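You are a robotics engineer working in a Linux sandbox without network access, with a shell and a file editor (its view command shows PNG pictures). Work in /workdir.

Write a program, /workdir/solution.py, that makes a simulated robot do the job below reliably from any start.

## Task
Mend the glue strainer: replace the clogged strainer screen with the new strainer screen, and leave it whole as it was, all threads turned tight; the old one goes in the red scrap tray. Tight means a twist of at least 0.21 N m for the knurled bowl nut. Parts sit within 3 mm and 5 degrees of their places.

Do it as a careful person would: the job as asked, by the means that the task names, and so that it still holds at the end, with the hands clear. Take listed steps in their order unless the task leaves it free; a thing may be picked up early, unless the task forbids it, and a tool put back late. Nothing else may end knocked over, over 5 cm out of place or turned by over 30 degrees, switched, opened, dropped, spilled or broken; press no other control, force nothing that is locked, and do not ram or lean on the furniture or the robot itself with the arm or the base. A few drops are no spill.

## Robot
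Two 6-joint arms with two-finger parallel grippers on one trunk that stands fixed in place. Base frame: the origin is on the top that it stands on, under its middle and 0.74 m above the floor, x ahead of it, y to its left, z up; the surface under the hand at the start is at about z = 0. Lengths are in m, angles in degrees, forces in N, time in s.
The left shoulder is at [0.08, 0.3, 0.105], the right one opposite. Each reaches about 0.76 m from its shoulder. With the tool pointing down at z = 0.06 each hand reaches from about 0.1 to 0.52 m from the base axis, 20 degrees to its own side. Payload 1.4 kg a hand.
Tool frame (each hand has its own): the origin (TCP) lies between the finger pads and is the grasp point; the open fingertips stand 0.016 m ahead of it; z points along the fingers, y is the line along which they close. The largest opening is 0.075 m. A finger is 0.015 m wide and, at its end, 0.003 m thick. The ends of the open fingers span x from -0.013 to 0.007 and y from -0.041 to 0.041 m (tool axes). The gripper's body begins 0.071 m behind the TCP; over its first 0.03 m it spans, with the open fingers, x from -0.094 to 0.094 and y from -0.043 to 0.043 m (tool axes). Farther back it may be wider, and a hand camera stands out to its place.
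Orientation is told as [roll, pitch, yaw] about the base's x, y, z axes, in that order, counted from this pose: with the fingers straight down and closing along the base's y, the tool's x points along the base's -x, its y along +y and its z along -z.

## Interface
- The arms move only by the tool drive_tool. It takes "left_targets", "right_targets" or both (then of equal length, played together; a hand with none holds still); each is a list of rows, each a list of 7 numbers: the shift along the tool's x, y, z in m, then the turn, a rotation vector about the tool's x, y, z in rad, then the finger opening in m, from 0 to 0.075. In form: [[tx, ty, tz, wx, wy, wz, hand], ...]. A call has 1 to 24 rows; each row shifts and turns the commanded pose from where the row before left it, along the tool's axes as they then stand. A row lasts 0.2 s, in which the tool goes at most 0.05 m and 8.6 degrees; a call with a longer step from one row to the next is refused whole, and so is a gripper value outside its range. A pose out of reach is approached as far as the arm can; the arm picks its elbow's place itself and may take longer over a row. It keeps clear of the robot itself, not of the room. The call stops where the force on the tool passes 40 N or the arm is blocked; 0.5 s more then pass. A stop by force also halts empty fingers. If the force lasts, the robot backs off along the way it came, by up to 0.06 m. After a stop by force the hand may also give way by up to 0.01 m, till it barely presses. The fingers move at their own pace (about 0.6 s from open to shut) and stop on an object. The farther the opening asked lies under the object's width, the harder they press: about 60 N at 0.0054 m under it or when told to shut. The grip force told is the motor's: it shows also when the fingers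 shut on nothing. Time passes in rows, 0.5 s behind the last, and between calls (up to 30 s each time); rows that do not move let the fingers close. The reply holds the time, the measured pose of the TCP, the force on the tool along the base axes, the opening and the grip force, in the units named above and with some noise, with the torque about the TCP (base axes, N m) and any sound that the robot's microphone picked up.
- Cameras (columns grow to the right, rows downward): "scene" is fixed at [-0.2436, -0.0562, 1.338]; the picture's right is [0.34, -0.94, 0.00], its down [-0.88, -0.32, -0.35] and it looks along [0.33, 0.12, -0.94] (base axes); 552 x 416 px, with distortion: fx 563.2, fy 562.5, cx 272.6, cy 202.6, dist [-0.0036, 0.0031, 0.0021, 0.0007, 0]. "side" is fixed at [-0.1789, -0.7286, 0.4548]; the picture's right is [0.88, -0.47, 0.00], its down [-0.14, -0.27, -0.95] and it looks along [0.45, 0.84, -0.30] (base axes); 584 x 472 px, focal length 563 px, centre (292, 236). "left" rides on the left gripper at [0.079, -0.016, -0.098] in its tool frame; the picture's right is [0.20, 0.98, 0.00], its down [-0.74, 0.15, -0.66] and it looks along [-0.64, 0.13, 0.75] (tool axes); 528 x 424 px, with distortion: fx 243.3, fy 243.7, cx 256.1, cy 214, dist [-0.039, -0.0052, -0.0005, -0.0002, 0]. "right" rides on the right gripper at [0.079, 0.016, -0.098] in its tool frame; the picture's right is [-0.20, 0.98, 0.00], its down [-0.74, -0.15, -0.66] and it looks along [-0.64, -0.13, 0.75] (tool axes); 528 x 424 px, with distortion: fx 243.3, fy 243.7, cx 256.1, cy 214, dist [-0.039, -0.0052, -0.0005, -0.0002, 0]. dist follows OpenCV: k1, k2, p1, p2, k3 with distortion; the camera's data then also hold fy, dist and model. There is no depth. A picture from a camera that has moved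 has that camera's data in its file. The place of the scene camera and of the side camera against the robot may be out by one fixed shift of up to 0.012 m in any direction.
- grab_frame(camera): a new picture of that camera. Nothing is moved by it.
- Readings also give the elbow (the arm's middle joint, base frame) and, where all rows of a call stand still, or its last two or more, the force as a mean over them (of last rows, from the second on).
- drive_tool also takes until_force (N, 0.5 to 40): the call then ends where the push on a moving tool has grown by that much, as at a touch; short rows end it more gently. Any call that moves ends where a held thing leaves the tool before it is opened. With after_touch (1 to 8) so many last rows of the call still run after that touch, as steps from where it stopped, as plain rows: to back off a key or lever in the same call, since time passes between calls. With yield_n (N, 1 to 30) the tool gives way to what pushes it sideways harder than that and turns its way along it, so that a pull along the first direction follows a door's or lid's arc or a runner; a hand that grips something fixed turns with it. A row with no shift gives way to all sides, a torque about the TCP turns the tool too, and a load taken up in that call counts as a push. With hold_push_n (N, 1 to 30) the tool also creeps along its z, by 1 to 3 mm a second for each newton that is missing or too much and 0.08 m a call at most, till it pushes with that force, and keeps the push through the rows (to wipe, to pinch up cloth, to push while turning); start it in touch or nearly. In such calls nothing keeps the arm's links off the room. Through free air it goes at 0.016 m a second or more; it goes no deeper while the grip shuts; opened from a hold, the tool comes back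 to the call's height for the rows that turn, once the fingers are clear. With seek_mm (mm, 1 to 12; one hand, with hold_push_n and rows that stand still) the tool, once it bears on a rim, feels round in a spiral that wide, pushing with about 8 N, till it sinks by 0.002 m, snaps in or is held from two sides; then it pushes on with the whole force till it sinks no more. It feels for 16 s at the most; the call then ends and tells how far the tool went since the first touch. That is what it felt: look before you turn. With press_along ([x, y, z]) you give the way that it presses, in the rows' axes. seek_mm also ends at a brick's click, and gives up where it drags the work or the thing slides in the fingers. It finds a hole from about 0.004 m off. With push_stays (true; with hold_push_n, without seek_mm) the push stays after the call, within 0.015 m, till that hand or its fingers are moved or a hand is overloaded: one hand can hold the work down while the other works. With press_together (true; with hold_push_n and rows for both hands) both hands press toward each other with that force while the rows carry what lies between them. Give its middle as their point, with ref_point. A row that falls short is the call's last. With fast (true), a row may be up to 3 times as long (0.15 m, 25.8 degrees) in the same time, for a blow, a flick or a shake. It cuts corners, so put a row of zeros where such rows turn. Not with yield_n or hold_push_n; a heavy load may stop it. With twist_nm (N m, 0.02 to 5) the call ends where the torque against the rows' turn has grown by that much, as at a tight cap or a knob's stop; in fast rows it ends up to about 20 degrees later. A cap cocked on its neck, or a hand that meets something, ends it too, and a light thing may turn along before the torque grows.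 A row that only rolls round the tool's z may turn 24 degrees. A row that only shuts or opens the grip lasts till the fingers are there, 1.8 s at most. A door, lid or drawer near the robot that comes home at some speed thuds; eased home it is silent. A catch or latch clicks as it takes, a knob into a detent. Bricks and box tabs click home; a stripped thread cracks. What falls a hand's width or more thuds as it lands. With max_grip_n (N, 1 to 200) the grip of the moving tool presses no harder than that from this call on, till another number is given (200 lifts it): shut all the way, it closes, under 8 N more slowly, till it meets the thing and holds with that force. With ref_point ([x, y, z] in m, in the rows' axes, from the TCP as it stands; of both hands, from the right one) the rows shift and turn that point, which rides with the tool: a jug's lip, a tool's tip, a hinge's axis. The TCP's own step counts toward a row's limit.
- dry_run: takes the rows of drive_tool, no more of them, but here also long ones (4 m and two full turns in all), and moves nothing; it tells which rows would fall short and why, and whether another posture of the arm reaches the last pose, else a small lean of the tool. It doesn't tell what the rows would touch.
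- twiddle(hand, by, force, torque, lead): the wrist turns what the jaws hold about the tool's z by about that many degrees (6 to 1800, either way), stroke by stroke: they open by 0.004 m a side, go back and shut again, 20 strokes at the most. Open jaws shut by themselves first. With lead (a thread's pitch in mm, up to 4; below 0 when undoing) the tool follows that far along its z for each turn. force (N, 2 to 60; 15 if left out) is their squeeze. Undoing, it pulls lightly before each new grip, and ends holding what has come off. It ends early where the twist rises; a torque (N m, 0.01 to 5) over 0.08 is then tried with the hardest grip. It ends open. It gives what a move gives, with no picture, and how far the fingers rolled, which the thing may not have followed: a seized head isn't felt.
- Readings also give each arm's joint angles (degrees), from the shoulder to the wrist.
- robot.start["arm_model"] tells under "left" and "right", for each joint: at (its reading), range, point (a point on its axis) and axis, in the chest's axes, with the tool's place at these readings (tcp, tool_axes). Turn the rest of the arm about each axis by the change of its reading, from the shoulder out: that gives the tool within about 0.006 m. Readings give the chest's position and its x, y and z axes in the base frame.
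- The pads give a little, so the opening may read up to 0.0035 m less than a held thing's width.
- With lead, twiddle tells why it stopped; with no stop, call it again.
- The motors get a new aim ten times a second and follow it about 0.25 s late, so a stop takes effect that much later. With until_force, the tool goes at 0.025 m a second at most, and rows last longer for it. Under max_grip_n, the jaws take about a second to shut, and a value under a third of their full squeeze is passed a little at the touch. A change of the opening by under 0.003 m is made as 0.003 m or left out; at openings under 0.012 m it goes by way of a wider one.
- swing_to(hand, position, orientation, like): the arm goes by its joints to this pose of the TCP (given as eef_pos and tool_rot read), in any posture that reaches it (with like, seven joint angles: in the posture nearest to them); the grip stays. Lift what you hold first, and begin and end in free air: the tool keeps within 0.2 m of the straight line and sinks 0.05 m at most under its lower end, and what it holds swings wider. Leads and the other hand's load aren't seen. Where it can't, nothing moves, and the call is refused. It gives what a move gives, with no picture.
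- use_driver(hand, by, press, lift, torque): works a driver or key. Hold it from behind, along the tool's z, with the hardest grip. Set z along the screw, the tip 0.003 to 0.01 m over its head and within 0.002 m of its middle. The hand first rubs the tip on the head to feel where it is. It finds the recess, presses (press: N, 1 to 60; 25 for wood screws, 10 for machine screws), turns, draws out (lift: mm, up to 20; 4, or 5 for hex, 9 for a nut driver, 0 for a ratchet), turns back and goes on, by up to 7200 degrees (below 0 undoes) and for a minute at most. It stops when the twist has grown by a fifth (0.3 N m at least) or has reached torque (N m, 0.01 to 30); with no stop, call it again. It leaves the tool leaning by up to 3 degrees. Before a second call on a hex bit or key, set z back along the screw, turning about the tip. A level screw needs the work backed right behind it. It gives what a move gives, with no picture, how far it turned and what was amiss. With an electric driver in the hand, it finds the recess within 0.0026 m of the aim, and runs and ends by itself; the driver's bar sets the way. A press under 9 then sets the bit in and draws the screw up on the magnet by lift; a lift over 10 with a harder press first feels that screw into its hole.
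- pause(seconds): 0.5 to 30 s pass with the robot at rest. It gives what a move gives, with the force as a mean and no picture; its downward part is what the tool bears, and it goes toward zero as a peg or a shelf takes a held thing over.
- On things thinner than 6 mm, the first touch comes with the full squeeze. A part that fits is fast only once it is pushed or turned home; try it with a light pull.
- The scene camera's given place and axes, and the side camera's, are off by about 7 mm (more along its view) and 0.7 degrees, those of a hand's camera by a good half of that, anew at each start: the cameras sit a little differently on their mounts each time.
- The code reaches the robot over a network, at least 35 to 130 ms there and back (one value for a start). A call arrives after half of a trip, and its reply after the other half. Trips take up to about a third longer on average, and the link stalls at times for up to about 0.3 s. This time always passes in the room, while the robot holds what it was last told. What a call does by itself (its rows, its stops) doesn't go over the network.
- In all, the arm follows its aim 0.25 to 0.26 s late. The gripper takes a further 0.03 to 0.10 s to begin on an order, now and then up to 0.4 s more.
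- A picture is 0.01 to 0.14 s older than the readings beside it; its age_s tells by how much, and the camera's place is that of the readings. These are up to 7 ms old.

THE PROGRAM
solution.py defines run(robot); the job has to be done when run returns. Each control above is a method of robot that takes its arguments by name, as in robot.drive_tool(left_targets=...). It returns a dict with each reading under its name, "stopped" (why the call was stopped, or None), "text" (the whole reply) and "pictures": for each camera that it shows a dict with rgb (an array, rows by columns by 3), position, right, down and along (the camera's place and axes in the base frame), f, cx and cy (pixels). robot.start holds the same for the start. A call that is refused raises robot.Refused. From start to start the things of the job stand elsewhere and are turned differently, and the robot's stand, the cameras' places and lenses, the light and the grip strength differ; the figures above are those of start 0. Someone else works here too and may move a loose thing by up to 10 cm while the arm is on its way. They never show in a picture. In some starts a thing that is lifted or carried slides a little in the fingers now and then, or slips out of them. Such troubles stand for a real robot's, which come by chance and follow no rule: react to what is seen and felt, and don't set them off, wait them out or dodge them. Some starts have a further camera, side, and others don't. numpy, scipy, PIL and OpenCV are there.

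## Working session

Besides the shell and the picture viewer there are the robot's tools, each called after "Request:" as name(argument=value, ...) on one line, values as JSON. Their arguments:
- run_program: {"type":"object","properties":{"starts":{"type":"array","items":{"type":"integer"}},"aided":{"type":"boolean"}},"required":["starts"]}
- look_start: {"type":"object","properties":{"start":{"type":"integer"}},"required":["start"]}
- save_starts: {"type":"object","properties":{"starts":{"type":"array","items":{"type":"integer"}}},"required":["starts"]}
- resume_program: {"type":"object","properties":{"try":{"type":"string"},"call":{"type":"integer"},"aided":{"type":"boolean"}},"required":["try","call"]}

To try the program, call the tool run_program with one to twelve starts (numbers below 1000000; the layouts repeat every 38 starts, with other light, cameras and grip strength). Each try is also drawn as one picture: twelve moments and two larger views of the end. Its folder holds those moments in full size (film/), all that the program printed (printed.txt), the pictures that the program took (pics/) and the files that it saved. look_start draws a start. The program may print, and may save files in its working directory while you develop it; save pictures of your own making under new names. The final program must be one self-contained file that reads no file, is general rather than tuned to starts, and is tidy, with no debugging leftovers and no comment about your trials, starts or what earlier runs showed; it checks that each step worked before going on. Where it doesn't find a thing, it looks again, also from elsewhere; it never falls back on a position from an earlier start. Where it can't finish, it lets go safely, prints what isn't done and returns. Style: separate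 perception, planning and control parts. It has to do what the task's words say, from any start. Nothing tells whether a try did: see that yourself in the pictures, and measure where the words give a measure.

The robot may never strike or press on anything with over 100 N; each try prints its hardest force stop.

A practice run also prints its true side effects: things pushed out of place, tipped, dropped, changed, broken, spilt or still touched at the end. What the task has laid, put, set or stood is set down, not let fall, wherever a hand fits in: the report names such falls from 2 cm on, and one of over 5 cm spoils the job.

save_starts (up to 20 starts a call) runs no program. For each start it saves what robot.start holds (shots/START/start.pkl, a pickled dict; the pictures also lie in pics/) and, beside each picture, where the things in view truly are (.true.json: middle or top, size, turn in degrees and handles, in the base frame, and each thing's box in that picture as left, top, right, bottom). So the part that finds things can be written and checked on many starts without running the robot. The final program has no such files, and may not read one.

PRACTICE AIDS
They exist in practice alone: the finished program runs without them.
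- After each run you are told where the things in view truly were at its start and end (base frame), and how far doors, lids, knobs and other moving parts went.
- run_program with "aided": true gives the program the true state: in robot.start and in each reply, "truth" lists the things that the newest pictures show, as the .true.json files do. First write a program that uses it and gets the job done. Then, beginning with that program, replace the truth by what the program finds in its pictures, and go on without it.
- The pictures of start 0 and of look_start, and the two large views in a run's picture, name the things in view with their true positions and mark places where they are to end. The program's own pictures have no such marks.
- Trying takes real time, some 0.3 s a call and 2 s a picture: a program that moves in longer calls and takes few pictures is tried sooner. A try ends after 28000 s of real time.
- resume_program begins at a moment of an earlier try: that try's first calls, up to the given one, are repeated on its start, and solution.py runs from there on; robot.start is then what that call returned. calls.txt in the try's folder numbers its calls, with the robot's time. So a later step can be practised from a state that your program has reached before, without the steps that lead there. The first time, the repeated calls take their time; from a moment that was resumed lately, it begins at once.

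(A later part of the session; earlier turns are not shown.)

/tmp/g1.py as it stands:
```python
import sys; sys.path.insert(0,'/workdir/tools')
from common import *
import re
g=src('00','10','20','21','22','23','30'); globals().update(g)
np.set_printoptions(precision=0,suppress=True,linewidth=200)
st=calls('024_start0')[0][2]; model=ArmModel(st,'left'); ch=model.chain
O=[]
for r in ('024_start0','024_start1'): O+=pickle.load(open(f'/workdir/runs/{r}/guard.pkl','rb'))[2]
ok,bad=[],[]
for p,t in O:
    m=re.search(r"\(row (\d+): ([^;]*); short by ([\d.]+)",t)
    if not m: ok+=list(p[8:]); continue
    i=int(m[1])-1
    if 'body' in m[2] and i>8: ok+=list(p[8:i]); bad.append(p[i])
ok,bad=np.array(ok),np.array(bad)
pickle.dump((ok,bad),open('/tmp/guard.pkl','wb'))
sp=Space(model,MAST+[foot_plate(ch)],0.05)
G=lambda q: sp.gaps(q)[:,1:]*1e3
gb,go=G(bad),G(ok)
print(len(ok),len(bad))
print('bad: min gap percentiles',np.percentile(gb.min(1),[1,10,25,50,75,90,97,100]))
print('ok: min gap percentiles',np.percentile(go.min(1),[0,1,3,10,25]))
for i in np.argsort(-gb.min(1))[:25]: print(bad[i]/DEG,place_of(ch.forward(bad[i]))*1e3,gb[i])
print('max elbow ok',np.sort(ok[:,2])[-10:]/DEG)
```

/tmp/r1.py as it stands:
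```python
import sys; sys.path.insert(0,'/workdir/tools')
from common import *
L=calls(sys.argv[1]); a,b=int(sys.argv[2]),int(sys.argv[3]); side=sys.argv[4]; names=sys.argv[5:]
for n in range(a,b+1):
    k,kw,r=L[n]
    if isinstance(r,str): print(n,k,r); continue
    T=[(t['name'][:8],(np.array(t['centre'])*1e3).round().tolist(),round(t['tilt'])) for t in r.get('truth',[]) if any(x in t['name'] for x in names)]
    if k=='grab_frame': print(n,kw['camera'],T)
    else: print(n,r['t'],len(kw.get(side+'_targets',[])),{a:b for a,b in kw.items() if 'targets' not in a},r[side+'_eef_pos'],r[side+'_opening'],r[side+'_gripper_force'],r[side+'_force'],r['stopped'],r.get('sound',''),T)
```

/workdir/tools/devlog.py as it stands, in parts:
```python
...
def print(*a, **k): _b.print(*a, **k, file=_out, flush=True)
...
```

```bash
cd /workdir && export OMP_NUM_THREADS=1; cat > /tmp/g5.py <<'EOF'
exec(open('/tmp/g4.py').read().split("names='phx")[0])
def seg(p,a,b):
    a,b=np.array(a),np.array(b); s=b-a; u=np.clip(((p-a)@s)/max(s@s,1e-9),0,1); return np.linalg.norm(p-a-u[...,None]*s,axis=-1)
names='fl fz fr sl sz sr sx ulo ur ux mast pole g1 g2 g3 g4 g0 fx'.split()
p0=np.array([65,30,55,20,100,55,0,30,45,0,0,0,10,10,10,5,0,0.])
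def cols(p):
    p=p*1e-3; r=R+np.r_[0,p[12:16]][grp]
    return np.stack([(c-r).min(1) for c in (seg(base,[p[17],-p[0],p[1]],[p[17],p[0],p[1]])-p[2],seg(sh,[p[6],-p[3],p[4]],[p[6],p[3],p[4]])-p[5],seg(up,[p[9],0,p[7]],[p[9],0,0.27])-p[8],mast-p[10],pole-p[11])],1)*1e3
def loss(p):
    g=cols(p).min(1)
    return np.logaddexp(0,np.where(y,g,-g)/2).dot(np.where(y,3,1))+0.002*((p-p0)**2).sum()
r=minimize(loss,p0,method='Powell',options=dict(maxiter=6,xtol=0.05))
print(r.fun,dict(zip(names,np.round(r.x).tolist())))
g=cols(r.x); gm=g.min(1)
print('bad',np.percentile(gm[y==1],[10,50,75,90,97,100]),'ok',np.percentile(gm[y==0],[0,0.5,1,3,10]))
import collections; print(collections.Counter(g[y==1].argmin(1)))
for c in range(5):
    m=g.argmin(1)==c; print(c,'bad',np.percentile(gm[m&(y==1)],[10,50,90,100]) if (m&(y==1)).any() else None,'ok',np.percentile(gm[m&(y==0)],[0,1,5]))
EOF
time python /tmp/g5.py
```

```text
3856 361
points [[ 60. 300.  64.]
 [ 80. 300. 105.]
 [194. 299. 343.]
 [446. 297. 352.]
 [484. 297. 277.]
 [444. 297. 242.]]
1070.6930408018545 {'fl': 62.0, 'fz': 25.0, 'fr': 54.0, 'sl': 0.0, 'sz': 106.0, 'sr': 57.0, 'sx': 6.0, 'ulo': -13.0, 'ur': 42.0, 'ux': -1.0, 'mast': -5.0, 'pole': 2.0, 'g1': 12.0, 'g2': -4.0, 'g3': 3.0, 'g4': -3.0, 'g0': 0.0, 'fx': -1.0}
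bad [-16.  -7.  -2.   2.   5.  50.] ok [-21. -11.  -7.  -2.   5.]
Counter({np.int64(0): 103, np.int64(1): 92, np.int64(2): 81, np.int64(4): 45, np.int64(3): 40})
0 bad [-17.  -7.   2.   9.] ok [-13.  -7.  -1.]
1 bad [-16.  -8.  -1.   3.] ok [-12.  -4.   1.]
2 bad [-13.  -7.   2.   7.] ok [-18.  -5.   3.]
3 bad [-12.  -4.   4.  50.] ok [-15.  -6.   2.]
4 bad [-23.  -8.   4.  33.] ok [-21. -14.  -4.]
real	0m23.416s
user	0m23.041s
sys	0m0.175s
```

```bash
cd /workdir && export OMP_NUM_THREADS=1; ls tools; python tools/brief.py 025 | awk '/025_start95/{p=1} /025_start96/{p=0} p' | cut -c1-190; python tools/brief.py 025 | awk '/025_start94/{p=1} /025_start95/{p=0} p' | cut -c1-170 | head -30
```

```text
ba.pkl
baseba.py
bowls.py
brief.py
cam0.py
cen.py
common.py
devhook.py
devlog.py
ed.py
explib.py
fake.py
finger.pkl
fingerfit.py
kin0.py
kinfit.py
replay.py
stub_model.py
unused.py
vis.py
x_census.py
x_drop.py
x_guard.py
== 025_start95 Done 595 1113.5
   124 DROP nut tool [175 -7 109] -> [179 24 9] y-85 t0
   140 found nut tilt 0 at [176 22 0] yaw -3 true [179 24 9] y-85 t0
   183 !! the fingers missed the collar < collar aside
   247 DROP retainer tool [344 336 179] -> [251 288 6] y-72 t0
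   263 found retainer tilt 0 at [252 286 -0] yaw -0 true [251 288 6] y-72 t0
   287 DROP clogged screen tool [183 84 217 ] -> [170 151 73] y-89 t0
   292 found clogged screen tilt 0 at [169 148 42 ] yaw -0 true [170 151 73] y-89 t0
   306 !! the fingers missed the clogged screen < clogged screen into the tray
   332 DROP clogged screen tool [164 149 174] -> [170 151 73] y-104 t0
   338 found clogged screen tilt 0 at [169 148 42 ] yaw -0 true [170 151 73] y-104 t0
   352 !! the fingers missed the clogged screen < clogged screen into the tray
   451 did not enter
== 025_start94 Done 1131 2112.
   155 DROP bowl tool [228 310 220] -> [257 506 28] y-161 t90
   171 found bowl tilt -90 at [254 506 0] yaw 109 true [257 506 28] y-161 t90
   231 DROP new screen tool [198 -18 117] -> [178 9 18] y-146 t90
   248 found new screen tilt 90 at [182 9 -2] yaw 124 true [178 9 18] y-146 t90
   259 aside new screen tilt -90 -> -90 pitch 20 at [114 665 0 ]
   274 found new screen tilt 90 at [113 656 -4 ] yaw 1 true [121 656 17] y-89 t90
   285 aside new screen tilt 90 -> 5 pitch 55 at [114 665 0 ]
   299 found new screen tilt 0 at [114 668 -4 ] yaw 83 true [120 668 31] y140 t0
   361 aside bowl tilt -90 -> -90 pitch 6 at [174 -9 0 ]
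   375 found bowl tilt -90 at [172 -3 -0] yaw 11 true [174 -3 28] y101 t90
   386 aside bowl tilt -90 -> -90 pitch 11 at [249 5 0 ]
   399 found bowl tilt -90 at [244 15 -1 ] yaw 23 true [246 15 28] y113 t90
   410 aside bowl tilt 90 -> 0 pitch 49 at [249 5 0 ]
   437 DROP bowl tool [247 4 153] -> [306 66 28] y13 t90
   454 found bowl tilt 90 at [304 69 -0] yaw 103 true [306 66 28] y13 t90
   469 aside bowl tilt -90 -> -90 pitch 26 at [114 665 0 ]
   484 found bowl tilt -90 at [114 668 -4 ] yaw 161 true [119 669 28] y71 t90
   495 aside bowl tilt 90 -> 0 pitch 48 at [219 -9 0 ]
   524 DROP bowl tool [186 116 236] -> [173 -47 28] y78 t90
   540 found bowl tilt -90 at [174 -45 0] yaw 169 true [173 -47 28] y78 t90
   555 aside bowl tilt 90 -> 90 pitch 25 at [114 665 0 ]
   571 found bowl tilt 90 at [111 667 -4 ] yaw 1 true [117 669 28] y91 t90
   582 aside bowl tilt 90 -> 90 pitch 25 at [114 665 0 ]
   598 found bowl tilt 90 at [110 665 -4 ] yaw 161 true [116 664 28] y-109 t90
   609 aside bowl tilt 90 -> 90 pitch 26 at [114 665 0 ]
   625 found bowl tilt 90 at [113 664 -4 ] yaw 1 true [118 665 28] y91 t90
   636 aside bowl tilt -90 -> -90 pitch -5 at [219 -9 0 ]
   652 found bowl tilt -90 at [219 -7 0] yaw -162 true [219 -9 28] y108 t90
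   663 aside bowl tilt 90 -> 90 pitch 25 at [114 665 0 ]
```

```bash
cd /workdir && export OMP_NUM_THREADS=1; awk '$1>=160 && $1<=200' runs/025_start95/out.txt | cut -c1-230; python /tmp/r1.py 025_start95 172 184 right collar; awk '$1>=290 && $1<=310' runs/025_start95/out.txt | cut -c1-230;  python /tmp/r1.py 025_start95 296 307 right clogged
```

```text
161 348.5  48 strainer sight 1.00 match 0.84 tip [-9.2  0.7  8.7]
161 348.5  48 viewpoints n 53
161 348.5  48 travel right 2 [ 84.9  12.3  60.1  80.3  86.2 -15.7] 0.03
163 352.3  49 strainer sight 0.83 match 0.78 tip [ -2.9 -14.4  14.1]
163 352.3  49 viewpoints n 94
163 352.3  49 travel right 2 [ 82.8 -20.4  98.8  65.6 103.3  24.6] 0.03
165 355.6  49 strainer sight 1.00 match 0.64 tip [ 1.2  3.  -1.5]
165 355.6  49 viewpoints n 47
165 355.6  49 travel right 2 [65.8  4.7 80.1 69.7 92.6  8.2] 0.03
167 358.4  49 strainer sight 0.96 match 0.73 tip [-1.2 -1.6  1.1]
167 358.4  50 viewpoints n 40
167 358.4  50 travel right 2 [69.7 33.9 45.3 82.3 89.7  6.2] 0.03
169 360.7  50 strainer sight 0.66 match 0.55 tip [-1.5 -1.5  1.3]
169 360.7  50 viewpoints n 40
169 360.7  50 travel right 2 [ 69.3  29.4  44.2  84.9  76.8 -25.2] 0.03
171 363.1  50 strainer sight 0.69 match 0.47 tip [0.5 0.4 1.9]
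171 363.1  50 viewpoints n 40
171 363.1  50 travel right 2 [ 58.4  16.2  72.1  66.7  76.6 -21.9] 0.03
173 365.0  50 strainer sight 0.96 match 0.63 tip [ 0.4 -1.   0.3]
174 366.2  50 travel right 2 [74.4 42.9 29.7 87.4 87.2 -1. ] 0.03
176 368.5  50 strainer sight 0.53 match 0.47 tip [-1.7 -1.7  2.5]
176 368.5  50 look tool [169.9 142.7 183.5] lag [ 0.7 -2.  -2.9  0.1] F [-0.3 -1.9 -1.3] M [0.03, -0.02, -0.01] op 0.0451
178 370.2  50 strainer sight 0.62 match 0.43 tip [-0.5  1.1  1.2]
178 370.2  50 look tool [170.7 143.  154.9] lag [ 2.1 -2.2  4.   0. ] F [0.7 2.5 2.6] M [-0.09, 0.07, 0.01] op 0.0451
183 377.5  50 TROUBLE what the fingers missed the collar
185 380.1  50 STEP part collar aside
185 380.1  50 travel right 3 [-58.1 -12.5 103.9  70.2  92.    1.3] 0.03
187 389.2  50 viewpoints n 28
187 389.2  50 travel left 2 [ 13.  -36.5 116.5  77.7  74.9 -31.6] 0.03
189 393.7  51 strainer sight 0.73 match 0.82 tip [ 0.2 -0.5 -0.5]
189 393.7  51 look tool [194.3 248.2 185.4] lag [1.2 1.4 1.9 0.5] F [1.3 0.7 1.1] M [0.0, -0.06, 0.04] op 0.05
189 393.7  51 viewpoints n 28
189 393.7  51 travel left 2 [60.  -4.5 95.3 81.3 95.6 35.6] 0.03
191 396.9  51 strainer sight 0.89 match 0.87 tip [-0.2  0.8 -0.5]
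191 396.9  51 look tool [166.3  85.4 183.3] lag [1.3 0.5 1.6 0.2] F [ 0.1  0.8 -0.1] M [-0.01, 0.01, 0.01] op 0.05
191 396.9  51 sight collar tilt 0 yaw -0 n 1 at [170.9 147.8 123.2] col 0.77 sight 1.00 match 0.83 merit 1.60
191 396.9  51 sight collar tilt 0 yaw -0 n 1 at [170.7 149.  123.3] col 0.83 sight 1.00 match 0.96 merit 1.79
191 396.9  51 onstud part collar xyz [  0.    0.  128.5   0.    0. ] merit 0.7846 fits ['0.83/0.77', '0.96/0.83']
192 398.9  51 STEP part collar aside
193 398.9  51 sight leaflet tilt 0 yaw -12 n 1521 at [338.4 220.4   0. ] col 1.31 sight 0.72 match 1.00 merit 2.17
193 398.9  51 sight scrap tray tilt 0 yaw 88 n 1521 at [ 198.8 -160.9   -0.1] col 0.89 sight 1.00 match 0.67 merit 1.56
193 398.9  51 sight new screen tilt 0 yaw 0 n 1299 at [ 52.5 100.9  -0. ] col -0.00 sight 0.83 match 0.34 merit 0.31
193 398.9  51 sight nut tilt 0 yaw -3 n 956 at [61.3 94.2 -0. ] col 0.00 sight 0.85 match 0.12 merit 0.11
193 398.9  52 grip part collar side left room 0.0184 play 0.01 tilt 0.0 pitch 35.0 heading 20.0
194 400.8  52 travel left 3 [ 60.2 -37.4 119.   66.9 104.2  22.5] 0.03
196 403.1  52 strainer sight 0.37 match 0.86 tip [0.4 0.1 0.2]
196 403.1  52 look tool [163.7 152.4 187.1] lag [-0.6 -0.8  1.5  0.4] F [-0.5 -0.3  0.9] M [-0.01, 0.02, -0.05] op 0.0448
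198 404.7  52 strainer sight 0.44 match 0.82 tip [0.5 0.3 0.1]
198 404.7  52 look tool [164.6 153.7 152.9] lag [0.6 1.5 2.4 0.3] F [ 0.4 -0.6  0.5] M [0.05, -0.02, 0.02] op 0.0448
172 365.0 5 {} [0.2499, 0.056, 0.1917] 0.0751 0.0 [2.4, 1.9, 1.5] None  [('red seal', [170.0, 150.0, 129.0], 0)]
173 right [('red seal', [170.0, 150.0, 129.0], 0)]
174 366.2 1 {} [0.2499, 0.0549, 0.1916] 0.0451 0.0 [1.8, 1.1, 0.8] None  [('red seal', [170.0, 150.0, 129.0], 0)]
175 368.5 8 {} [0.1785, 0.1435, 0.1866] 0.0451 0.0 [-0.3, -1.9, -1.3] None  [('red seal', [170.0, 150.0, 129.0], 0)]
176 right [('red seal', [170.0, 150.0, 129.0], 0)]
177 370.2 4 {} [0.1785, 0.1445, 0.1581] 0.0451 0.1 [0.7, 2.5, 2.6] None  [('red seal', [170.0, 150.0, 129.0], 0)]
178 right [('red seal', [170.0, 150.0, 129.0], 0)]
179 371.8 4 {} [0.1768, 0.1446, 0.1574] 0.0451 0.0 [0.9, -2.4, 5.7] None  [('red seal', [170.0, 150.0, 129.0], 1)]
180 372.9 2 {} [0.1764, 0.1449, 0.157] 0.0451 0.0 [-0.1, -4.3, 5.4] None  [('red seal', [170.0, 150.0, 129.0], 3)]
181 373.9 2 {} [0.1758, 0.145, 0.157] 0.0448 0.1 [0.2, -3.5, 5.2] None  [('red seal', [170.0, 150.0, 129.0], 3)]
182 375.0 2 {} [0.1759, 0.1454, 0.1568] 0.0451 0.0 [-0.8, -4.2, 5.3] None  [('red seal', [170.0, 150.0, 129.0], 3)]
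183 377.5 1 {'max_grip_n': 35} [0.1689, 0.1493, 0.1588] 0.0076 30.2 [-1.6, 0.3, 8.9] None  [('red seal', [169.0, 150.0, 129.0], 0)]
184 378.6 1 {} [0.1721, 0.1489, 0.1491] 0.0502 0.1 [-1.6, -6.1, -2.0] None  [('red seal', [171.0, 150.0, 129.0], 0)]
290 559.4  77 strainer sight 0.78 match 0.70 tip [-0.1  0.2 -0.4]
290 559.4  77 look tool [153.   91.4 202.2] lag [ 5.5 -0.4  4.   0. ] F [-0.3  4.  -2.2] M [-0.07, 0.03, -0.02] op 0.0505
290 559.4  77 viewpoints n 8
290 559.4  77 travel left 3 [ 18.7 -18.1 107.9  77.7  69.  -56.2] 0.03
292 562.9  78 strainer sight 0.74 match 0.64 tip [ 0.1  0.  -0.1]
292 562.9  78 look tool [248.7 206.7 177.7] lag [ 5.1 -2.1  0.6 -0.3] F [ 1.3 -0.5 -0.2] M [-0.03, 0.02, 0.04] op 0.0505
292 562.9  78 sight clogged screen tilt 0 yaw -0 n 1 at [171.5 149.8  40.6] col 0.78 sight 0.79 match 0.90 merit 1.58
292 562.9  78 sight clogged screen tilt 0 yaw -0 n 1 at [168.7 146.3  40. ] col 0.99 sight 0.79 match 0.67 merit 1.59
292 562.9  78 onstud part clogged screen xyz [ 0.  0. 73.  0.  0.] merit 0.8441 fits ['0.90/0.78', '0.67/0.99']
292 562.9  78 NOTE what found clogged screen tilt 0.0 at [169.6 148.9  42. ] yaw -0 true [170. 151.  73.] y-89 t0
292 562.9  78 STEP part clogged screen into the tray
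293 562.9  78 sight leaflet tilt 0 yaw -12 n 6606 at [314.1 110.5  -0.1] col -0.01 sight 0.84 match 0.45 merit 0.40
293 562.9  78 sight scrap tray tilt 0 yaw 89 n 1521 at [ 197.3 -160.7   -0.1] col 0.91 sight 1.00 match 0.69 merit 1.59
293 562.9  78 sight new screen tilt 0 yaw 0 n 507 at [106.1  61.   -0. ] col 0.70 sight 1.00 match 0.95 merit 1.65
293 562.9  78 sight nut tilt 0 yaw -3 n 507 at [179.  24.   0.] col 1.01 sight 1.00 match 0.90 merit 1.91
293 562.9  78 sight collar tilt 0 yaw -6 n 507 at [294.5 415.   -0. ] col 1.00 sight 1.00 match 1.00 merit 2.00
293 562.9  78 sight bowl tilt 0 yaw 21 n 507 at [216.3 517.3  -0.1] col 0.48 sight 1.00 match 0.79 merit 1.63
293 562.9  78 sight retainer tilt 0 yaw -0 n 233 at [284.8 400.5  -0. ] col 0.00 sight 0.70 match 0.09 merit 0.07
293 562.9  79 grip part clogged screen side right room 0.0234 play 0.01 tilt 0.0 pitch 30.0 heading 0.0
293 562.9  79 travel left 2 [-78.9 -14.4 104.3  70.1  91.1   0.7] 0.03
296 572.3  79 travel right 2 [74.2 27.2 53.4 69.3 87.1 -0.7] 0.03
299 581.0  79 strainer sight 0.34 match 0.40 tip [-0.9  0.2  0.4]
299 581.0  79 look tool [172.3 141.3 204.9] lag [ 3.9 -2.3 -2.  -0.3] F [-0.8 -1.6 -2. ] M [-0.01, 0.01, -0.03] op 0.0551
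301 583.8  79 strainer sight 0.45 match 0.17 tip [-0.4 -1.4 -0.6]
301 583.8  79 look tool [170.1 154.7 123.7] lag [ 2.8 10.7 22.7  0.2] F [0.8 2.2 8.4] M [-0.05, 0.23, 0.0] op 0.0551
306 594.5  79 TROUBLE what the fingers missed the clogged screen
308 598.4  79 STEP part clogged screen into the tray
308 598.4  79 travel right 2 [-58.1 -12.5 103.9  70.2  92.    1.3] 0.03
310 606.7  79 viewpoints n 39
310 606.7  79 travel left 2 [ 12.8 -36.5 116.7  77.6  74.8 -31.7] 0.03
296 572.3 1 {} [0.1904, -0.5122, 0.1809] 0.0551 0.1 [-0.5, 0.0, -0.5] None  [('clogged ', [170.0, 151.0, 73.0], 0)]
297 578.0 24 {} [0.3704, -0.0384, 0.2136] 0.0551 0.0 [-4.0, -3.5, -3.5] None  [('clogged ', [170.0, 151.0, 73.0], 0)]
298 581.0 12 {} [0.1822, 0.142, 0.2089] 0.0551 0.1 [-0.8, -1.6, -2.0] None  [('clogged ', [170.0, 151.0, 73.0], 0)]
299 right [('clogged ', [170.0, 151.0, 73.0], 0)]
300 583.8 10 {} [0.1772, 0.1566, 0.1284] 0.0551 0.2 [0.8, 2.2, 8.4] None  [('clogged ', [167.0, 154.0, 75.0], 9)]
301 right [('clogged ', [167.0, 154.0, 75.0], 9)]
302 585.7 5 {} [0.1754, 0.156, 0.1275] 0.0551 0.1 [0.4, -0.2, 10.1] None  [('clogged ', [167.0, 154.0, 75.0], 9)]
303 586.7 2 {} [0.1757, 0.1558, 0.1274] 0.0551 0.1 [0.4, -2.3, 8.0] None  [('clogged ', [167.0, 154.0, 75.0], 9)]
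304 587.8 2 {} [0.175, 0.156, 0.1274] 0.0551 0.0 [0.7, -2.5, 8.5] None  [('clogged ', [167.0, 154.0, 75.0], 9)]
305 588.9 2 {} [0.1748, 0.1562, 0.1272] 0.0551 0.0 [0.2, -2.3, 8.2] None  [('clogged ', [167.0, 154.0, 75.0], 9)]
306 594.5 1 {'max_grip_n': 25} [0.171, 0.1501, 0.1093] 0.0154 21.9 [-0.8, -0.1, 4.5] None  [('clogged ', [166.0, 151.0, 75.0], 8)]
307 595.5 1 {} [0.1794, 0.1465, 0.1086] 0.0505 0.0 [0.6, -3.1, 4.0] None  [('clogged ', [166.0, 151.0, 75.0], 9)]
```

```bash
cd /workdir && cat src/22_model.py; cat tools/devhook.py; grep -n "def learn_strainer" -A32 src/23_finding.py; cat tools/vis.py
```

```text
# ---- where an arm truly is

class ArmModel:
    """How an arm truly stands, and where its camera sits, given what its motors read.

    The unknowns are fitted to pictures of the arm's own fingers and of the strainer: the joints'
    offsets and their sag under load, nudges of the camera's mount and of the arm's foot, and the
    strainer's turn.
    """
    OFFSET, SAG, MOUNT, FOOT, YAW = slice(0, 6), slice(6, 12), slice(12, 18), slice(18, 24), 24
    SPREAD = np.r_[[2 * DEG] * 6, [0.001, 0.04, 0.05, 0.07, 0.15, 0.001], [4 * MM] * 3, [0.4 * DEG] * 3,
                   [3 * MM, 3 * MM, 3 * MM, 0.4 * DEG, 0.7 * DEG, 0.1 * DEG], 0.7 * DEG]
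    UNEXPLAINED = np.array([0.4 * MM] * 3 + [0.15 * DEG] * 3)

    def __init__(self, start, side):
        self.side, self.chain = side, Chain(start, side)
        self.mount = inverse(self.chain.tool) @ View(start["pictures"][side]).given
        self.values, self.covariance = 0 * self.SPREAD, np.diag(self.SPREAD ** 2)
        self.anchor = np.eye(4)     # the strainer as first found
        self.sightings = []
        self.body = self.chain      # the chain where it truly stands

    def strainer(self, values):
        return self.anchor @ level_pose(0.0, 0.0, values[..., self.YAW])

    def foot(self, values):
        foot = pose((*self.chain.base, 0))
        return nudge(foot, values[..., self.FOOT]) @ inverse(foot)

    def error(self, q, values):
        return values[..., self.OFFSET] + values[..., self.SAG] * self.chain.levers(q)

    def true_joints(self, read):
        return read + self.error(read, self.values)

    def read_joints(self, q):
        return q - self.error(q - self.error(q, self.values), self.values)

    def true_mount(self, values=None):
        return nudge(self.mount, (self.values if values is None else values)[..., self.MOUNT])

    def camera(self, read):
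        return self.body.forward(self.true_joints(read)) @ self.true_mount()

    def predict(self, read, values):
        """The camera's pose from the strainer at these readings, or from the tool if there are none."""
        if read is None:
            return self.true_mount(values)
        tool = self.foot(values) @ self.chain.forward(read + self.error(read, values))
        return inverse(self.strainer(values)) @ tool @ self.true_mount(values)

    def shift(self, read, frame, believed, values):
        """The nudge from a fitted frame to where the unknowns put the thing, for a camera at `believed`."""
        return step_between(frame, believed @ inverse(self.predict(read, values)))

    def trials(self):
        return self.values + 1e-6 * np.eye(len(self.values) + 1, len(self.values), -1)

    def doubt(self, read, frame, believed):
        """The covariance of the pose in which the strainer, or the tool, will show."""
        shifts = self.shift(read, frame, believed, self.trials())
        rates = (shifts[1:] - shifts[0]).T / 1e-6
        return rates @ self.covariance @ rates.T + np.diag(2 * self.UNEXPLAINED) ** 2

    def note(self, read, fit, believed):
        """Learn from a fit of the strainer, or of the fingers if `read` is None."""
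        loose = fit.rates * self.UNEXPLAINED * (0.3 if read is None else 1)
        soften = np.linalg.inv(np.linalg.cholesky(np.eye(6) + loose @ loose.T))
        self.sightings.append((read, fit.frame, believed, soften @ fit.rates, soften @ fit.misses))
        for _ in range(2):
            trials = self.trials()
            rows = [trials / self.SPREAD]
            for *sighting, rates, misses in self.sightings:
                off = self.shift(*sighting, trials) @ rates.T - misses
                rows.append(off / np.sqrt(1 + off[0] @ off[0] / 25))
            off = np.hstack(rows)
            rates = (off[1:] - off[0]).T / 1e-6
            self.covariance = np.linalg.inv(rates.T @ rates)
            self.values = self.values - self.covariance @ rates.T @ off[0]
        self.correct()

    def correct(self, motion=np.eye(4)):
        """Let the arm stand where the unknowns say, moved by what a picture has shown to be left."""
        self.body = self.chain.moved(motion @ self.foot(self.values))


def learn_fingers(model, view, opening):
    """Fit the camera's mount to where a picture shows the fingers."""
    outline, start = fingers_outline(model.side, opening), np.eye(4)
    view.frame = model.true_mount()
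    if not model.sightings:
        shifts = pose(np.mgrid[-15:16:1.5, -15:16:1.5, -15:16:1.5].reshape(3, -1).T * MM)
        start = shifts[likeness(view, outline.moved(shifts), 1.5).argmax()]
    fit = fit_outline(view, lambda _: outline, start, model.doubt(None, start, view.frame), (4, 3, 2))
    if fit.matched > 0.55:
        model.note(None, fit, view.frame)


def search_strainer(view, expected, stack):
    """Fit the strainer where the camera may be centimetres and degrees off: first its foot, then its lean."""
    outline = strainer_outline(carry(inverse(expected), view.eye()[None])[0], stack)
    low, high = (outline.part((outline.weight[:, 0] > 0) & ((outline.points[:, 2] > 0.06) == up))
                 for up in (False, True))
    steps = np.mgrid[-33:34:3, -33:34:3, -24:25:8, 0:1, 0:1, -8:9:4].reshape(6, -1).T * np.repeat([MM, DEG], 3)
    leans = np.mgrid[0:1, 0:1, 0:1, -9:9.1:0.75, -9:9.1:0.75, 0:1].reshape(6, -1).T * DEG
    feet, fits = nudge(expected, steps), []
    merit = np.concatenate([likeness(view, low.moved(some), 1.5) for some in np.array_split(feet, 8)])
    for foot in feet[np.argsort(-merit)[:6]]:
        frames = nudge(foot, leans)
        start = frames[likeness(view, high.moved(frames), 1.5).argmax()]
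        fits.append(fit_outline(view, lambda eye: strainer_outline(eye, stack), start,
                                [0.01, 0.01, 0.015, 0.04, 0.04, 0.06], (5, 4, 3, 2)))
    return max(fits, key=lambda fit: fit.matched * fit.in_sight)


def learn_strainer(model, view, read, stack):
    """Improve the model from a hand's picture of the strainer. Returns whether the picture showed it."""
    model.correct()
    view.frame, expected = model.camera(read), model.strainer(model.values)
    doubt = model.doubt(read, expected, view.frame)
    fit = fit_outline(view, lambda eye: strainer_outline(eye, stack), expected, doubt, (6, 4, 3, 2))
    if np.trace(doubt[:3, :3]) > (3 * MM) ** 2:
        fit = max(fit, search_strainer(view, expected, stack), key=lambda fit: fit.matched * fit.in_sight)
    LOG('strainer', fit=fit, expected=expected)
    if fit.matched < 0.58 or fit.in_sight < 0.4:
        return False
    model.note(read, fit, view.frame)
    seen_from = model.strainer(model.values) @ inverse(fit.frame) @ view.frame
    model.correct(seen_from @ inverse(model.camera(read)))
    view.frame = seen_from
    return True




import time as _time
np.set_printoptions(precision=1, suppress=True, linewidth=220)
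_R = [None]; _HOOK = [None]; _T0 = _time.process_time()
_NAMES = {'nut': 'knurled bowl nut', 'collar': 'red sealing collar', 'bowl': 'clear strainer bowl', 'retainer': 'blue screen retainer',
          'clogged screen': 'clogged strainer screen', 'new screen': 'new strainer screen', 'scrap tray': 'red scrap tray'}
def _true(name):
    t = _R[0].truth.get(_NAMES.get(name))
    return '%s y%.0f t%.0f' % (np.array(t['centre']) * 1e3, t['yaw'], t['tilt']) if t else None
def LOG(tag, **k):
    if _HOOK[0]: _HOOK[0](tag, k)
    r = _R[0]; out = []
    if tag == 'sight':
        b = k['best']
        if b.frame is None: return
        out = [k['thing'], 'tilt %.0f yaw %.0f' % (getattr(b.thing, 'tilt', 0) / DEG, yaw_of(b.frame) / DEG), 'n', k['n'], 'at', place_of(b.frame) * 1e3, 'col %.2f sight %.2f match %.2f merit %.2f' % (b.colour, b.in_sight, b.matched, b.merit())]
    elif tag == 'held':
        b = k['best']; out = [b.thing.name, 'step', step_between(k['before'], b.frame) / np.repeat([MM, DEG], 3), 'col %.2f match %.2f' % (b.colour, b.matched)]
    elif tag == 'strainer':
        f = k['fit']; tip = lambda F: carry(F, np.array([[0, 0, .14]]))[0]
        out = ['sight %.2f match %.2f' % (f.in_sight, f.matched), 'tip', (tip(f.frame) - tip(k['expected'])) * 1e3]
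    elif tag == 'DROP':
        out = [k['part'].name, 'tool', place_of(k['arm'].tool()) * 1e3]
        for wait in (0, 1.0, 3.0):
            if wait: r.pause(seconds=wait)
            r.truth.pop(_NAMES[k['part'].name], None)
            for cam in [c for c in ('scene', 'side') if c in r.start['pictures']]: r.grab_frame(camera=cam)
            out += ['|', _true(k['part'].name)]
    elif tag == 'travel': out = [k['arm'].side, len(k['route']), k['route'][-1] / DEG, k['margin']]
    else:
        for n, v in k.items():
            if n == 'arm':
                out += ['tool', place_of(v.tool()) * 1e3, 'lag', step_between(v.aim, v.chain.forward(v.read))[[0, 1, 2, 5]] / [MM, MM, MM, DEG], 'F', v.value('force'), 'M', np.round(v.value('torque'), 2).tolist(), 'op', v.opening()]
                if v.load is not None:
                    F = v.load_frame(); out += ['| load', carry(F, np.array([[0, 0, v.load.top() / 2]]))[0] * 1e3, 'tilt', F[:2, 2] / DEG, 'true', _true(v.load.name)]
            elif n not in ('view', 'job'): out += [n, np.round(v, 4) if isinstance(v, float) else v]
    print('%3d %5.1f %3.0f %s' % (r.n, r.t, _time.process_time() - _T0, tag), *out)
_run = run
def run(robot):
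    _R[0] = _Rec(robot, globals().get('REPLAY'))
    try: _run(_R[0])
    except Exception:
        import traceback; print(traceback.format_exc()); _b.print('CRASH', traceback.format_exc()[-300:])
    _b.print(*[l[:90] for l in open('out.txt').read().splitlines() if l.startswith(('Done', 'Stopped'))], '| troubles', open('out.txt').read().count('TROUBLE'))
import sys; sys.path.insert(0,'/workdir/tools')
from common import *
def draw(view,outlines,sc=2,box=None,im=None):
    if im is None: im=cv2.resize(np.clip(view.rgb,0,255).astype(np.uint8),None,fx=sc,fy=sc,interpolation=cv2.INTER_CUBIC)
    for o in outlines:
        px=view.pixels(o.points); ok=(o.weight[:,0]>0)&(view.at(view.open,px)>0)
        for u in px[ok]: cv2.circle(im,tuple(((u+.5)*sc-.5).round().astype(int).tolist()),1 if sc>2 else 0,(0,255,0),-1)
    if box is not None:
        x0,y0,w,h=[int(b*sc) for b in box]; im=cv2.copyMakeBorder(im,900,900,900,900,0)[y0+900:y0+900+h,x0+900:x0+900+w]
    return im
```

```bash
cd /workdir && cat src/23_finding.py
```

```text
# ---- finding things

@dataclass
class Sighting:
    thing: object       # tilted as it was seen, if it is a part
    frame: np.ndarray
    colour: float       # how well the colours agree, up to about 1
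    in_sight: float     # share of the outline that could be seen
    matched: float      # share of that which lies on an edge
    faint: float = 0.0  # what faint edges add

    def merit(self):
        return self.colour + self.matched * np.sqrt(self.in_sight) + self.faint

    def rests_like(self, other):
        """Whether two sightings of a part have its axis the same way."""
        if self.frame is None or other.frame is None:
            return False
        one, two = ((each.frame @ each.thing.shape())[:3, 2] for each in (self, other))
        return (one @ two if self.thing.one_way else abs(one @ two)) > 0.8


def agreed(rounds):
    """Of the last picture's sightings of a part, the one whose way of resting has most merit in all pictures."""
    def support(sighting):
        return sum(other.merit() for sightings in rounds for other in sightings if other.rests_like(sighting))
    return max(rounds[-1], key=support)


def grid(x_range, y_range, pitch, yaws=(0.0,)):
    """Upright poses on the top."""
    axes = np.arange(*x_range, pitch), np.arange(*y_range, pitch), yaws
    return level_pose(*(values.ravel() for values in np.meshgrid(*axes)))


def grid_round(frame, reach, pitch, yaws=(0.0,)):
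    x, y, _ = place_of(frame)
    reach = (np.ceil(reach / pitch) * pitch) * np.array([-1, 1.001])
    return grid(x + reach, y + reach, pitch, yaw_of(frame) + np.asarray(yaws))


def batched(score, frames, size=2000):
    return np.concatenate([score(some) for some in np.array_split(frames, len(frames) // size + 1)])


def edge_merits(view, looks, blur, frames):
    return likeness(view, looks.outline(eyes_in(frames, view)).moved(frames), blur)


def peaks(frames, merit, count, marks, apart):
    """The poses with most merit that put the marks some way apart."""
    marks, best = carry(frames, marks), []
    while len(best) < count and np.isfinite(merit.max()):
        best.append(merit.argmax())
        merit = np.where(np.linalg.norm(marks - marks[best[-1]], axis=-1).max(1) < apart, -np.inf, merit)
    return frames[best]


def best_frames(view, looks, frames, count):
    """The poses, some way apart, at which a thing best fits the picture."""
    colours = batched(partial(looks.colour, view), frames, 5000)
    chosen = np.argsort(-colours)[:6000 if len(frames) > 20000 else None]
    merit = colours[chosen] + batched(partial(edge_merits, view, looks, 1.5), frames[chosen])
    return peaks(frames[chosen], merit, count, np.zeros((1, 3)), 5 * MM)


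def in_view(view, thing, frames, hiders):
    middles = carry(frames, looks_of(thing).middle[None])[..., 0, :]
    return view.shows(middles) & ~blocked(view.eye(), middles, hiders)


def sight(view, thing, frames, hiders=(), count=3):
    """The best Sighting of a thing at about one of the poses."""
    looks, lean = looks_of(thing), 0.3 * DEG + view.height_doubt / 0.2
    spread = [5 * MM, 5 * MM, 0.5 * MM + view.height_doubt, lean, lean, 5 * DEG]
    frames = frames[in_view(view, thing, frames, hiders)]
    sightings = [Sighting(thing, None, 0, 0, 0)]
    for frame in best_frames(view, looks, frames, count) if len(frames) else []:
        fit = fit_outline(view, looks.outline, frame, spread, (5, 3, 2, 2)[not view.height_doubt:], hiders)
        sightings.append(Sighting(thing, fit.frame, looks.colour(view, fit.frame), fit.in_sight, fit.matched,
                                  looks.faint * edge_merits(view, looks, 1.0, fit.frame)))
    best = max(sightings, key=Sighting.merit)
    LOG('sight', thing=thing.name, n=len(frames), best=best)
    return best


def sight_in_hand(view, part, expected, grip_point):
    """The Sighting of a held part, which may have slid and tipped between the fingers. All in the tool frame."""
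    looks, about_grip = looks_of(part), pose(grip_point)
    ends = carry(part.shape(), np.outer([0, part.height], UP))
    lever = np.eye(6)
    lever[:3, 3:] = np.cross(np.eye(3), place_of(expected) - grip_point).T
    spread = lever @ np.diag(np.square([1.5 * MM, 0.4 * MM, 1.2 * MM, 0.7 * DEG, 1.5 * DEG, 0.1 * DEG])) @ lever.T

    def surprise(frames):
        moved = np.linalg.norm(carry(frames, ends) - carry(expected, ends), axis=-1).max(-1)
        return 0.12 * ramp(moved, 1 * MM, 6 * MM) + 1.5 * moved

    fits = [fit_outline(view, looks.outline, expected, spread, (5, 3, 2, 2))]
    depth = part.top() - carry(inverse(expected), grip_point[None])[0, 2]
    slides = pose(np.mgrid[-6:6.1:1, 0:1, -depth / MM - 8:8.1:1].reshape(3, -1).T * MM)
    tips = about_grip @ pose(axes=turn(np.outer(np.arange(-21, 22, 3) * DEG, [0, 1, 0]))) @ inverse(about_grip)
    frames = (tips[:, None] @ fits[0].frame @ slides).reshape(-1, 4, 4)
    merit = batched(partial(edge_merits, view, looks, 1.0), frames) - surprise(frames)
    fits += [fit_outline(view, looks.outline, frame, spread, (2, 2, 2))
             for frame in peaks(frames, merit, 6, ends, 1.5 * MM)]
    fit = max(fits, key=lambda fit: fit.matched - surprise(fit.frame))
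    return Sighting(part, fit.frame, looks.colour(view, fit.frame), fit.in_sight, fit.matched)


def caught_poses(bowl):
    """The poses, from the strainer, in which the bowl may be caught askew with its rim against the screen.

    Either the stud has come through its hole, or its top rests on the stud's tip beside the hole.
    """
    depth, poses = bowl.height - BOWL_TOP, []
    rests = [(0, bowl.seat + depth + lift) for lift in (3 * MM, 6 * MM)]
    for aside, height in rests + [(aside, STUD_TOP) for aside in np.arange(5, 21, 1.5) * MM]:
        lean = turn([0, np.arcsin((aside + BOWL_PLAY) / depth), 0])
        poses.append(pose(height * UP, lean) @ pose((aside, 0, -depth)))
    ways = level_pose(0.0, 0.0, np.arange(0, 360, 6) * DEG)[:, None]
    return (ways @ poses @ inverse(ways)).reshape(-1, 4, 4)


def camera_error(view, chains, hiders):
    """The motion that puts a fixed camera right, from where it shows the robot's own feet."""
    eye = pose(view.eye())
    outline = robot_feet_outline(view.eye(), chains).behind(hiders, view.eye()).moved(inverse(eye))
    turns = np.mgrid[-3:3:0.1, -3:3:0.1, 0:1].reshape(3, -1).T * DEG @ view.frame[:3, :3].T
    frames = eye @ pose(axes=turn(turns))
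    merit = likeness(view, outline.moved(frames), 1.5) - 0.02 * (np.linalg.norm(turns, axis=1) / DEG) ** 2
    fit = fit_outline(view, lambda _: outline, frames[merit.argmax()], [8 * MM] * 3 + [0.5 * DEG] * 3, (4, 3, 2))
    return eye @ inverse(fit.frame) if fit.matched > 0.5 and fit.in_sight > 0.2 else np.eye(4)


HAND_RANGE = 0.45       # how far a hand's camera can tell the parts


class Scene:
    """Where the things of the job are, as far as is known."""
    # where to search for a thing: range of x, range of y, step, turns
    SEARCH = {LEAFLET: ((0.16, 0.52), (-0.4, 0.4), 0.008, np.arange(-39, 40, 3) * DEG),
              STRAINER: ((0.04, 0.36), (-0.3, 0.3), 0.005, np.arange(-18, 19, 6) * DEG),
              TRAY: ((-0.02, 0.44), (-0.52, 0.52), 0.008, np.arange(0, 180, 10) * DEG)}
    SHOVE = 0.115       # how far someone else may have moved a thing

    def __init__(self):
        self.stack, self.new_screen = strainer_parts()      # the stack is what sits on the stud
        self.unseated = {}      # the poses of parts on the stud that may not be down on their seats
        self.frames = {}        # of all else that stands somewhere
        self.obstacles = []     # solids where something was felt that was not seen
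        self.fallen = {}        # parts that may rest any way up, with the sightings from each picture so far

    def frame(self, thing):
        if thing in self.stack:
            return self.unseated.get(thing, raised(self.frames[STRAINER], thing.seat))
        return self.frames[thing]

    def askew(self, thing):
        """The motion from sitting upright and centred on the stud to how a thing sits there."""
        if thing not in self.unseated:
            return np.eye(4)
        frame = self.unseated[thing]
        return frame @ inverse(raised(self.frames[STRAINER], frame[2, 3]))

    def solids(self, without=()):
        things = list(self.frames) + (self.stack if STRAINER in self.frames and STRAINER not in without else [])
        return MAST + self.obstacles + [solid.moved(self.frame(thing)) for thing in things if thing not in without
                                        for solid in thing.body]

    def unsafe(self):
        """Solids to keep clear of as long as a part is lost."""
        return [ROUND_STUD.moved(self.frames[STRAINER])] if set(self.fallen) - set(self.frames) else []

    def remove(self, thing):
        self.frames.pop(thing, None)
        self.unseated.pop(thing, None)
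        if thing in self.stack:
            self.stack.remove(thing)

    def doubt(self, part):
        self.fallen[part] = []

    def lose(self, part):
        self.remove(part)
        self.doubt(part)

    def knows(self, thing):
        return (thing in self.stack or thing in self.frames) and thing not in self.fallen

    def bench(self, border=0.0):
        """The range of x and of y in which the top lies."""
        return place_of(self.frames[STRAINER])[:2, None] + BENCH + [border, -border]

    def over_tray(self, frames):
        local = place_of(inverse(self.frames[TRAY]) @ frames)
        return (np.abs(local[..., :2]) < TRAY_HALF).all(-1)

    def in_tray(self, part):
        return self.knows(part) and self.knows(TRAY) and bool(self.over_tray(self.frame(part)))

    def bare_places(self):
        """Places well inside the top's edges and outside the tray."""
        frames = grid(*self.bench(0.1), 0.015)
        return place_of(frames[~self.over_tray(frames)])

    def guesses(self, thing):
        """The ways in which a thing may rest."""
        if thing not in self.fallen:
            return [thing]
        return [thing.tilted(tilt) for tilt in (STANDING, LYING, FLIPPED, -LYING)[:4 if thing.one_way else 2]]

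    def search_area(self, thing):
        if not isinstance(thing, Part):
            return self.SEARCH[thing]
        steps = (0.006, np.arange(0, 180, 15) * DEG) if thing.lies() else (0.004, [0.0])
        return *self.bench(), *steps

    def free(self, view, thing, frames):
        """Those of the poses at which nothing else stands."""
        if thing is LEAFLET:
            return frames
        gaps = [solid.distance(place_of(frames) + 12 * MM * UP) for solid in self.solids([thing]) + view.robot]
        return frames[np.min(gaps, 0) > (4 * MM if isinstance(thing, Part) else 0.03)]

    def hiders(self, view, thing):
        return self.solids([thing]) + view.robot if isinstance(thing, Part) else []

    def hides(self, view, thing):
        """Whether a picture cannot show a thing where it is taken to be."""
        return not in_view(view, thing, self.frames[thing], self.hiders(view, thing))

    def sightings(self, view, thing, frames_for, count=3):
        """The best Sighting for each way in which the thing may rest, the best of all first."""
        hiders = self.hiders(view, thing)
        return sorted((sight(view, guess, frames_for(guess), hiders, count) for guess in self.guesses(thing)),
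                      key=Sighting.merit, reverse=True)

    def sightings_anywhere(self, view, thing):
        def frames_for(guess):
            frames = grid(*self.search_area(guess))
            if view.height_doubt and isinstance(thing, Part):
                frames = frames[np.linalg.norm(place_of(frames) - view.eye(), axis=1) < HAND_RANGE]
            return self.free(view, thing, frames)

        return self.sightings(view, thing, frames_for, 5)

    def believe(self, thing, sighting, merit):
        if sighting.merit() < merit:
            return False
        x, y, z = place_of(sighting.frame)
        self.frames[thing] = level_pose(x, y, yaw_of(sighting.frame), np.clip(z, -4 * MM, 7 * MM))
        if thing in self.fallen:
            thing.tilt = sighting.thing.tilt
        return True

    def search(self, views, thing):
        """Look for a thing all over the top. Returns whether one of the pictures shows it."""
        best = max((self.sightings_anywhere(view, thing)[0] for view in views), key=Sighting.merit)
        return self.believe(thing, best, 1.25 if isinstance(thing, Part) else 0.85)

    def track(self, view, thing):
        """Look for a thing where it was, and else where someone may have put it. Returns whether it shows."""
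        was = self.frames[thing]

        def near(guess):
            yaws = np.arange(-4, 5, 4) * DEG
            if isinstance(guess, Part):
                yaws = 2 * yaws if guess.lies() and thing.lies() else self.search_area(guess)[3]
            frames = grid_round(was, 12 * MM, 2 * MM, yaws)
            return np.concatenate([raised(frames, height * view.height_doubt) for height in (-1.5, 0, 1.5)])

        def far(guess):
            return self.free(view, thing, grid_round(was, self.SHOVE, *self.search_area(guess)[2:]))

        sightings = self.sightings(view, thing, near)
        if sightings[0].merit() < 1.1:
            elsewhere = self.sightings(view, thing, far)
            if elsewhere[0].merit() > max(1.25, sightings[0].merit() + 0.3):
                sightings = elsewhere
        if thing in self.fallen and sightings[0].merit() > 1.0:
            if apart(sightings[0].frame, was) > 15 * MM:
                self.doubt(thing)
            self.fallen[thing].append(sightings)
            return self.believe(thing, agreed(self.fallen[thing]), 0.5)
        return thing not in self.fallen and self.believe(thing, sightings[0], 0.8)

    def pin_strainer(self, view):
        """Fix the strainer's pose from all that a fixed camera shows of it."""
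        fit = fit_outline(view, lambda eye: strainer_outline(eye, self.stack), self.frames[STRAINER],
                          [5 * MM, 5 * MM, 0.5 * MM, 0.3 * DEG, 0.3 * DEG, 3 * DEG], (2, 2, 2), view.robot)
        frame = fit.frame if fit.matched > 0.5 else self.frames[STRAINER]
        self.frames[STRAINER] = level_pose(*frame[:2, 3], yaw_of(frame))

    def pose_on_stud(self, views, part):
        """How a part sits or hangs on the stud above the others, or None if the pictures do not show it there."""
        strainer, part = self.frames[STRAINER], part.tilted(STANDING)
        looks, hiders = looks_of(part), [solid.moved(strainer) for solid in STRAINER.body if solid is not STUD]
        frames = pose(np.outer(np.arange(part.seat, part.entry + 3 * MM, MM), UP))
        frames = strainer @ (np.concatenate([frames, caught_poses(part)]) if part.is_clear() else frames)
        merit = sum(edge_merits(view, looks, 1.5, frames) + np.minimum(looks.colour(view, frames), 0.15)
                    for view in views)
        best = frames[merit.argmax()]
        sightings = [sight(view, part, best[None], hiders) for view in views]
        LOG('onstud', part=part.name, xyz=np.r_[(place_of(best @ pose(part.height / 2 * UP)) - place_of(strainer)) / MM, best[:2, 2] / DEG], merit=merit.max() / len(views), fits=[f'{s.matched:.2f}/{s.colour:.2f}' for s in sightings])
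        return best if any(each.matched > 0.55 and each.colour > -0.1 for each in sightings) else None
```

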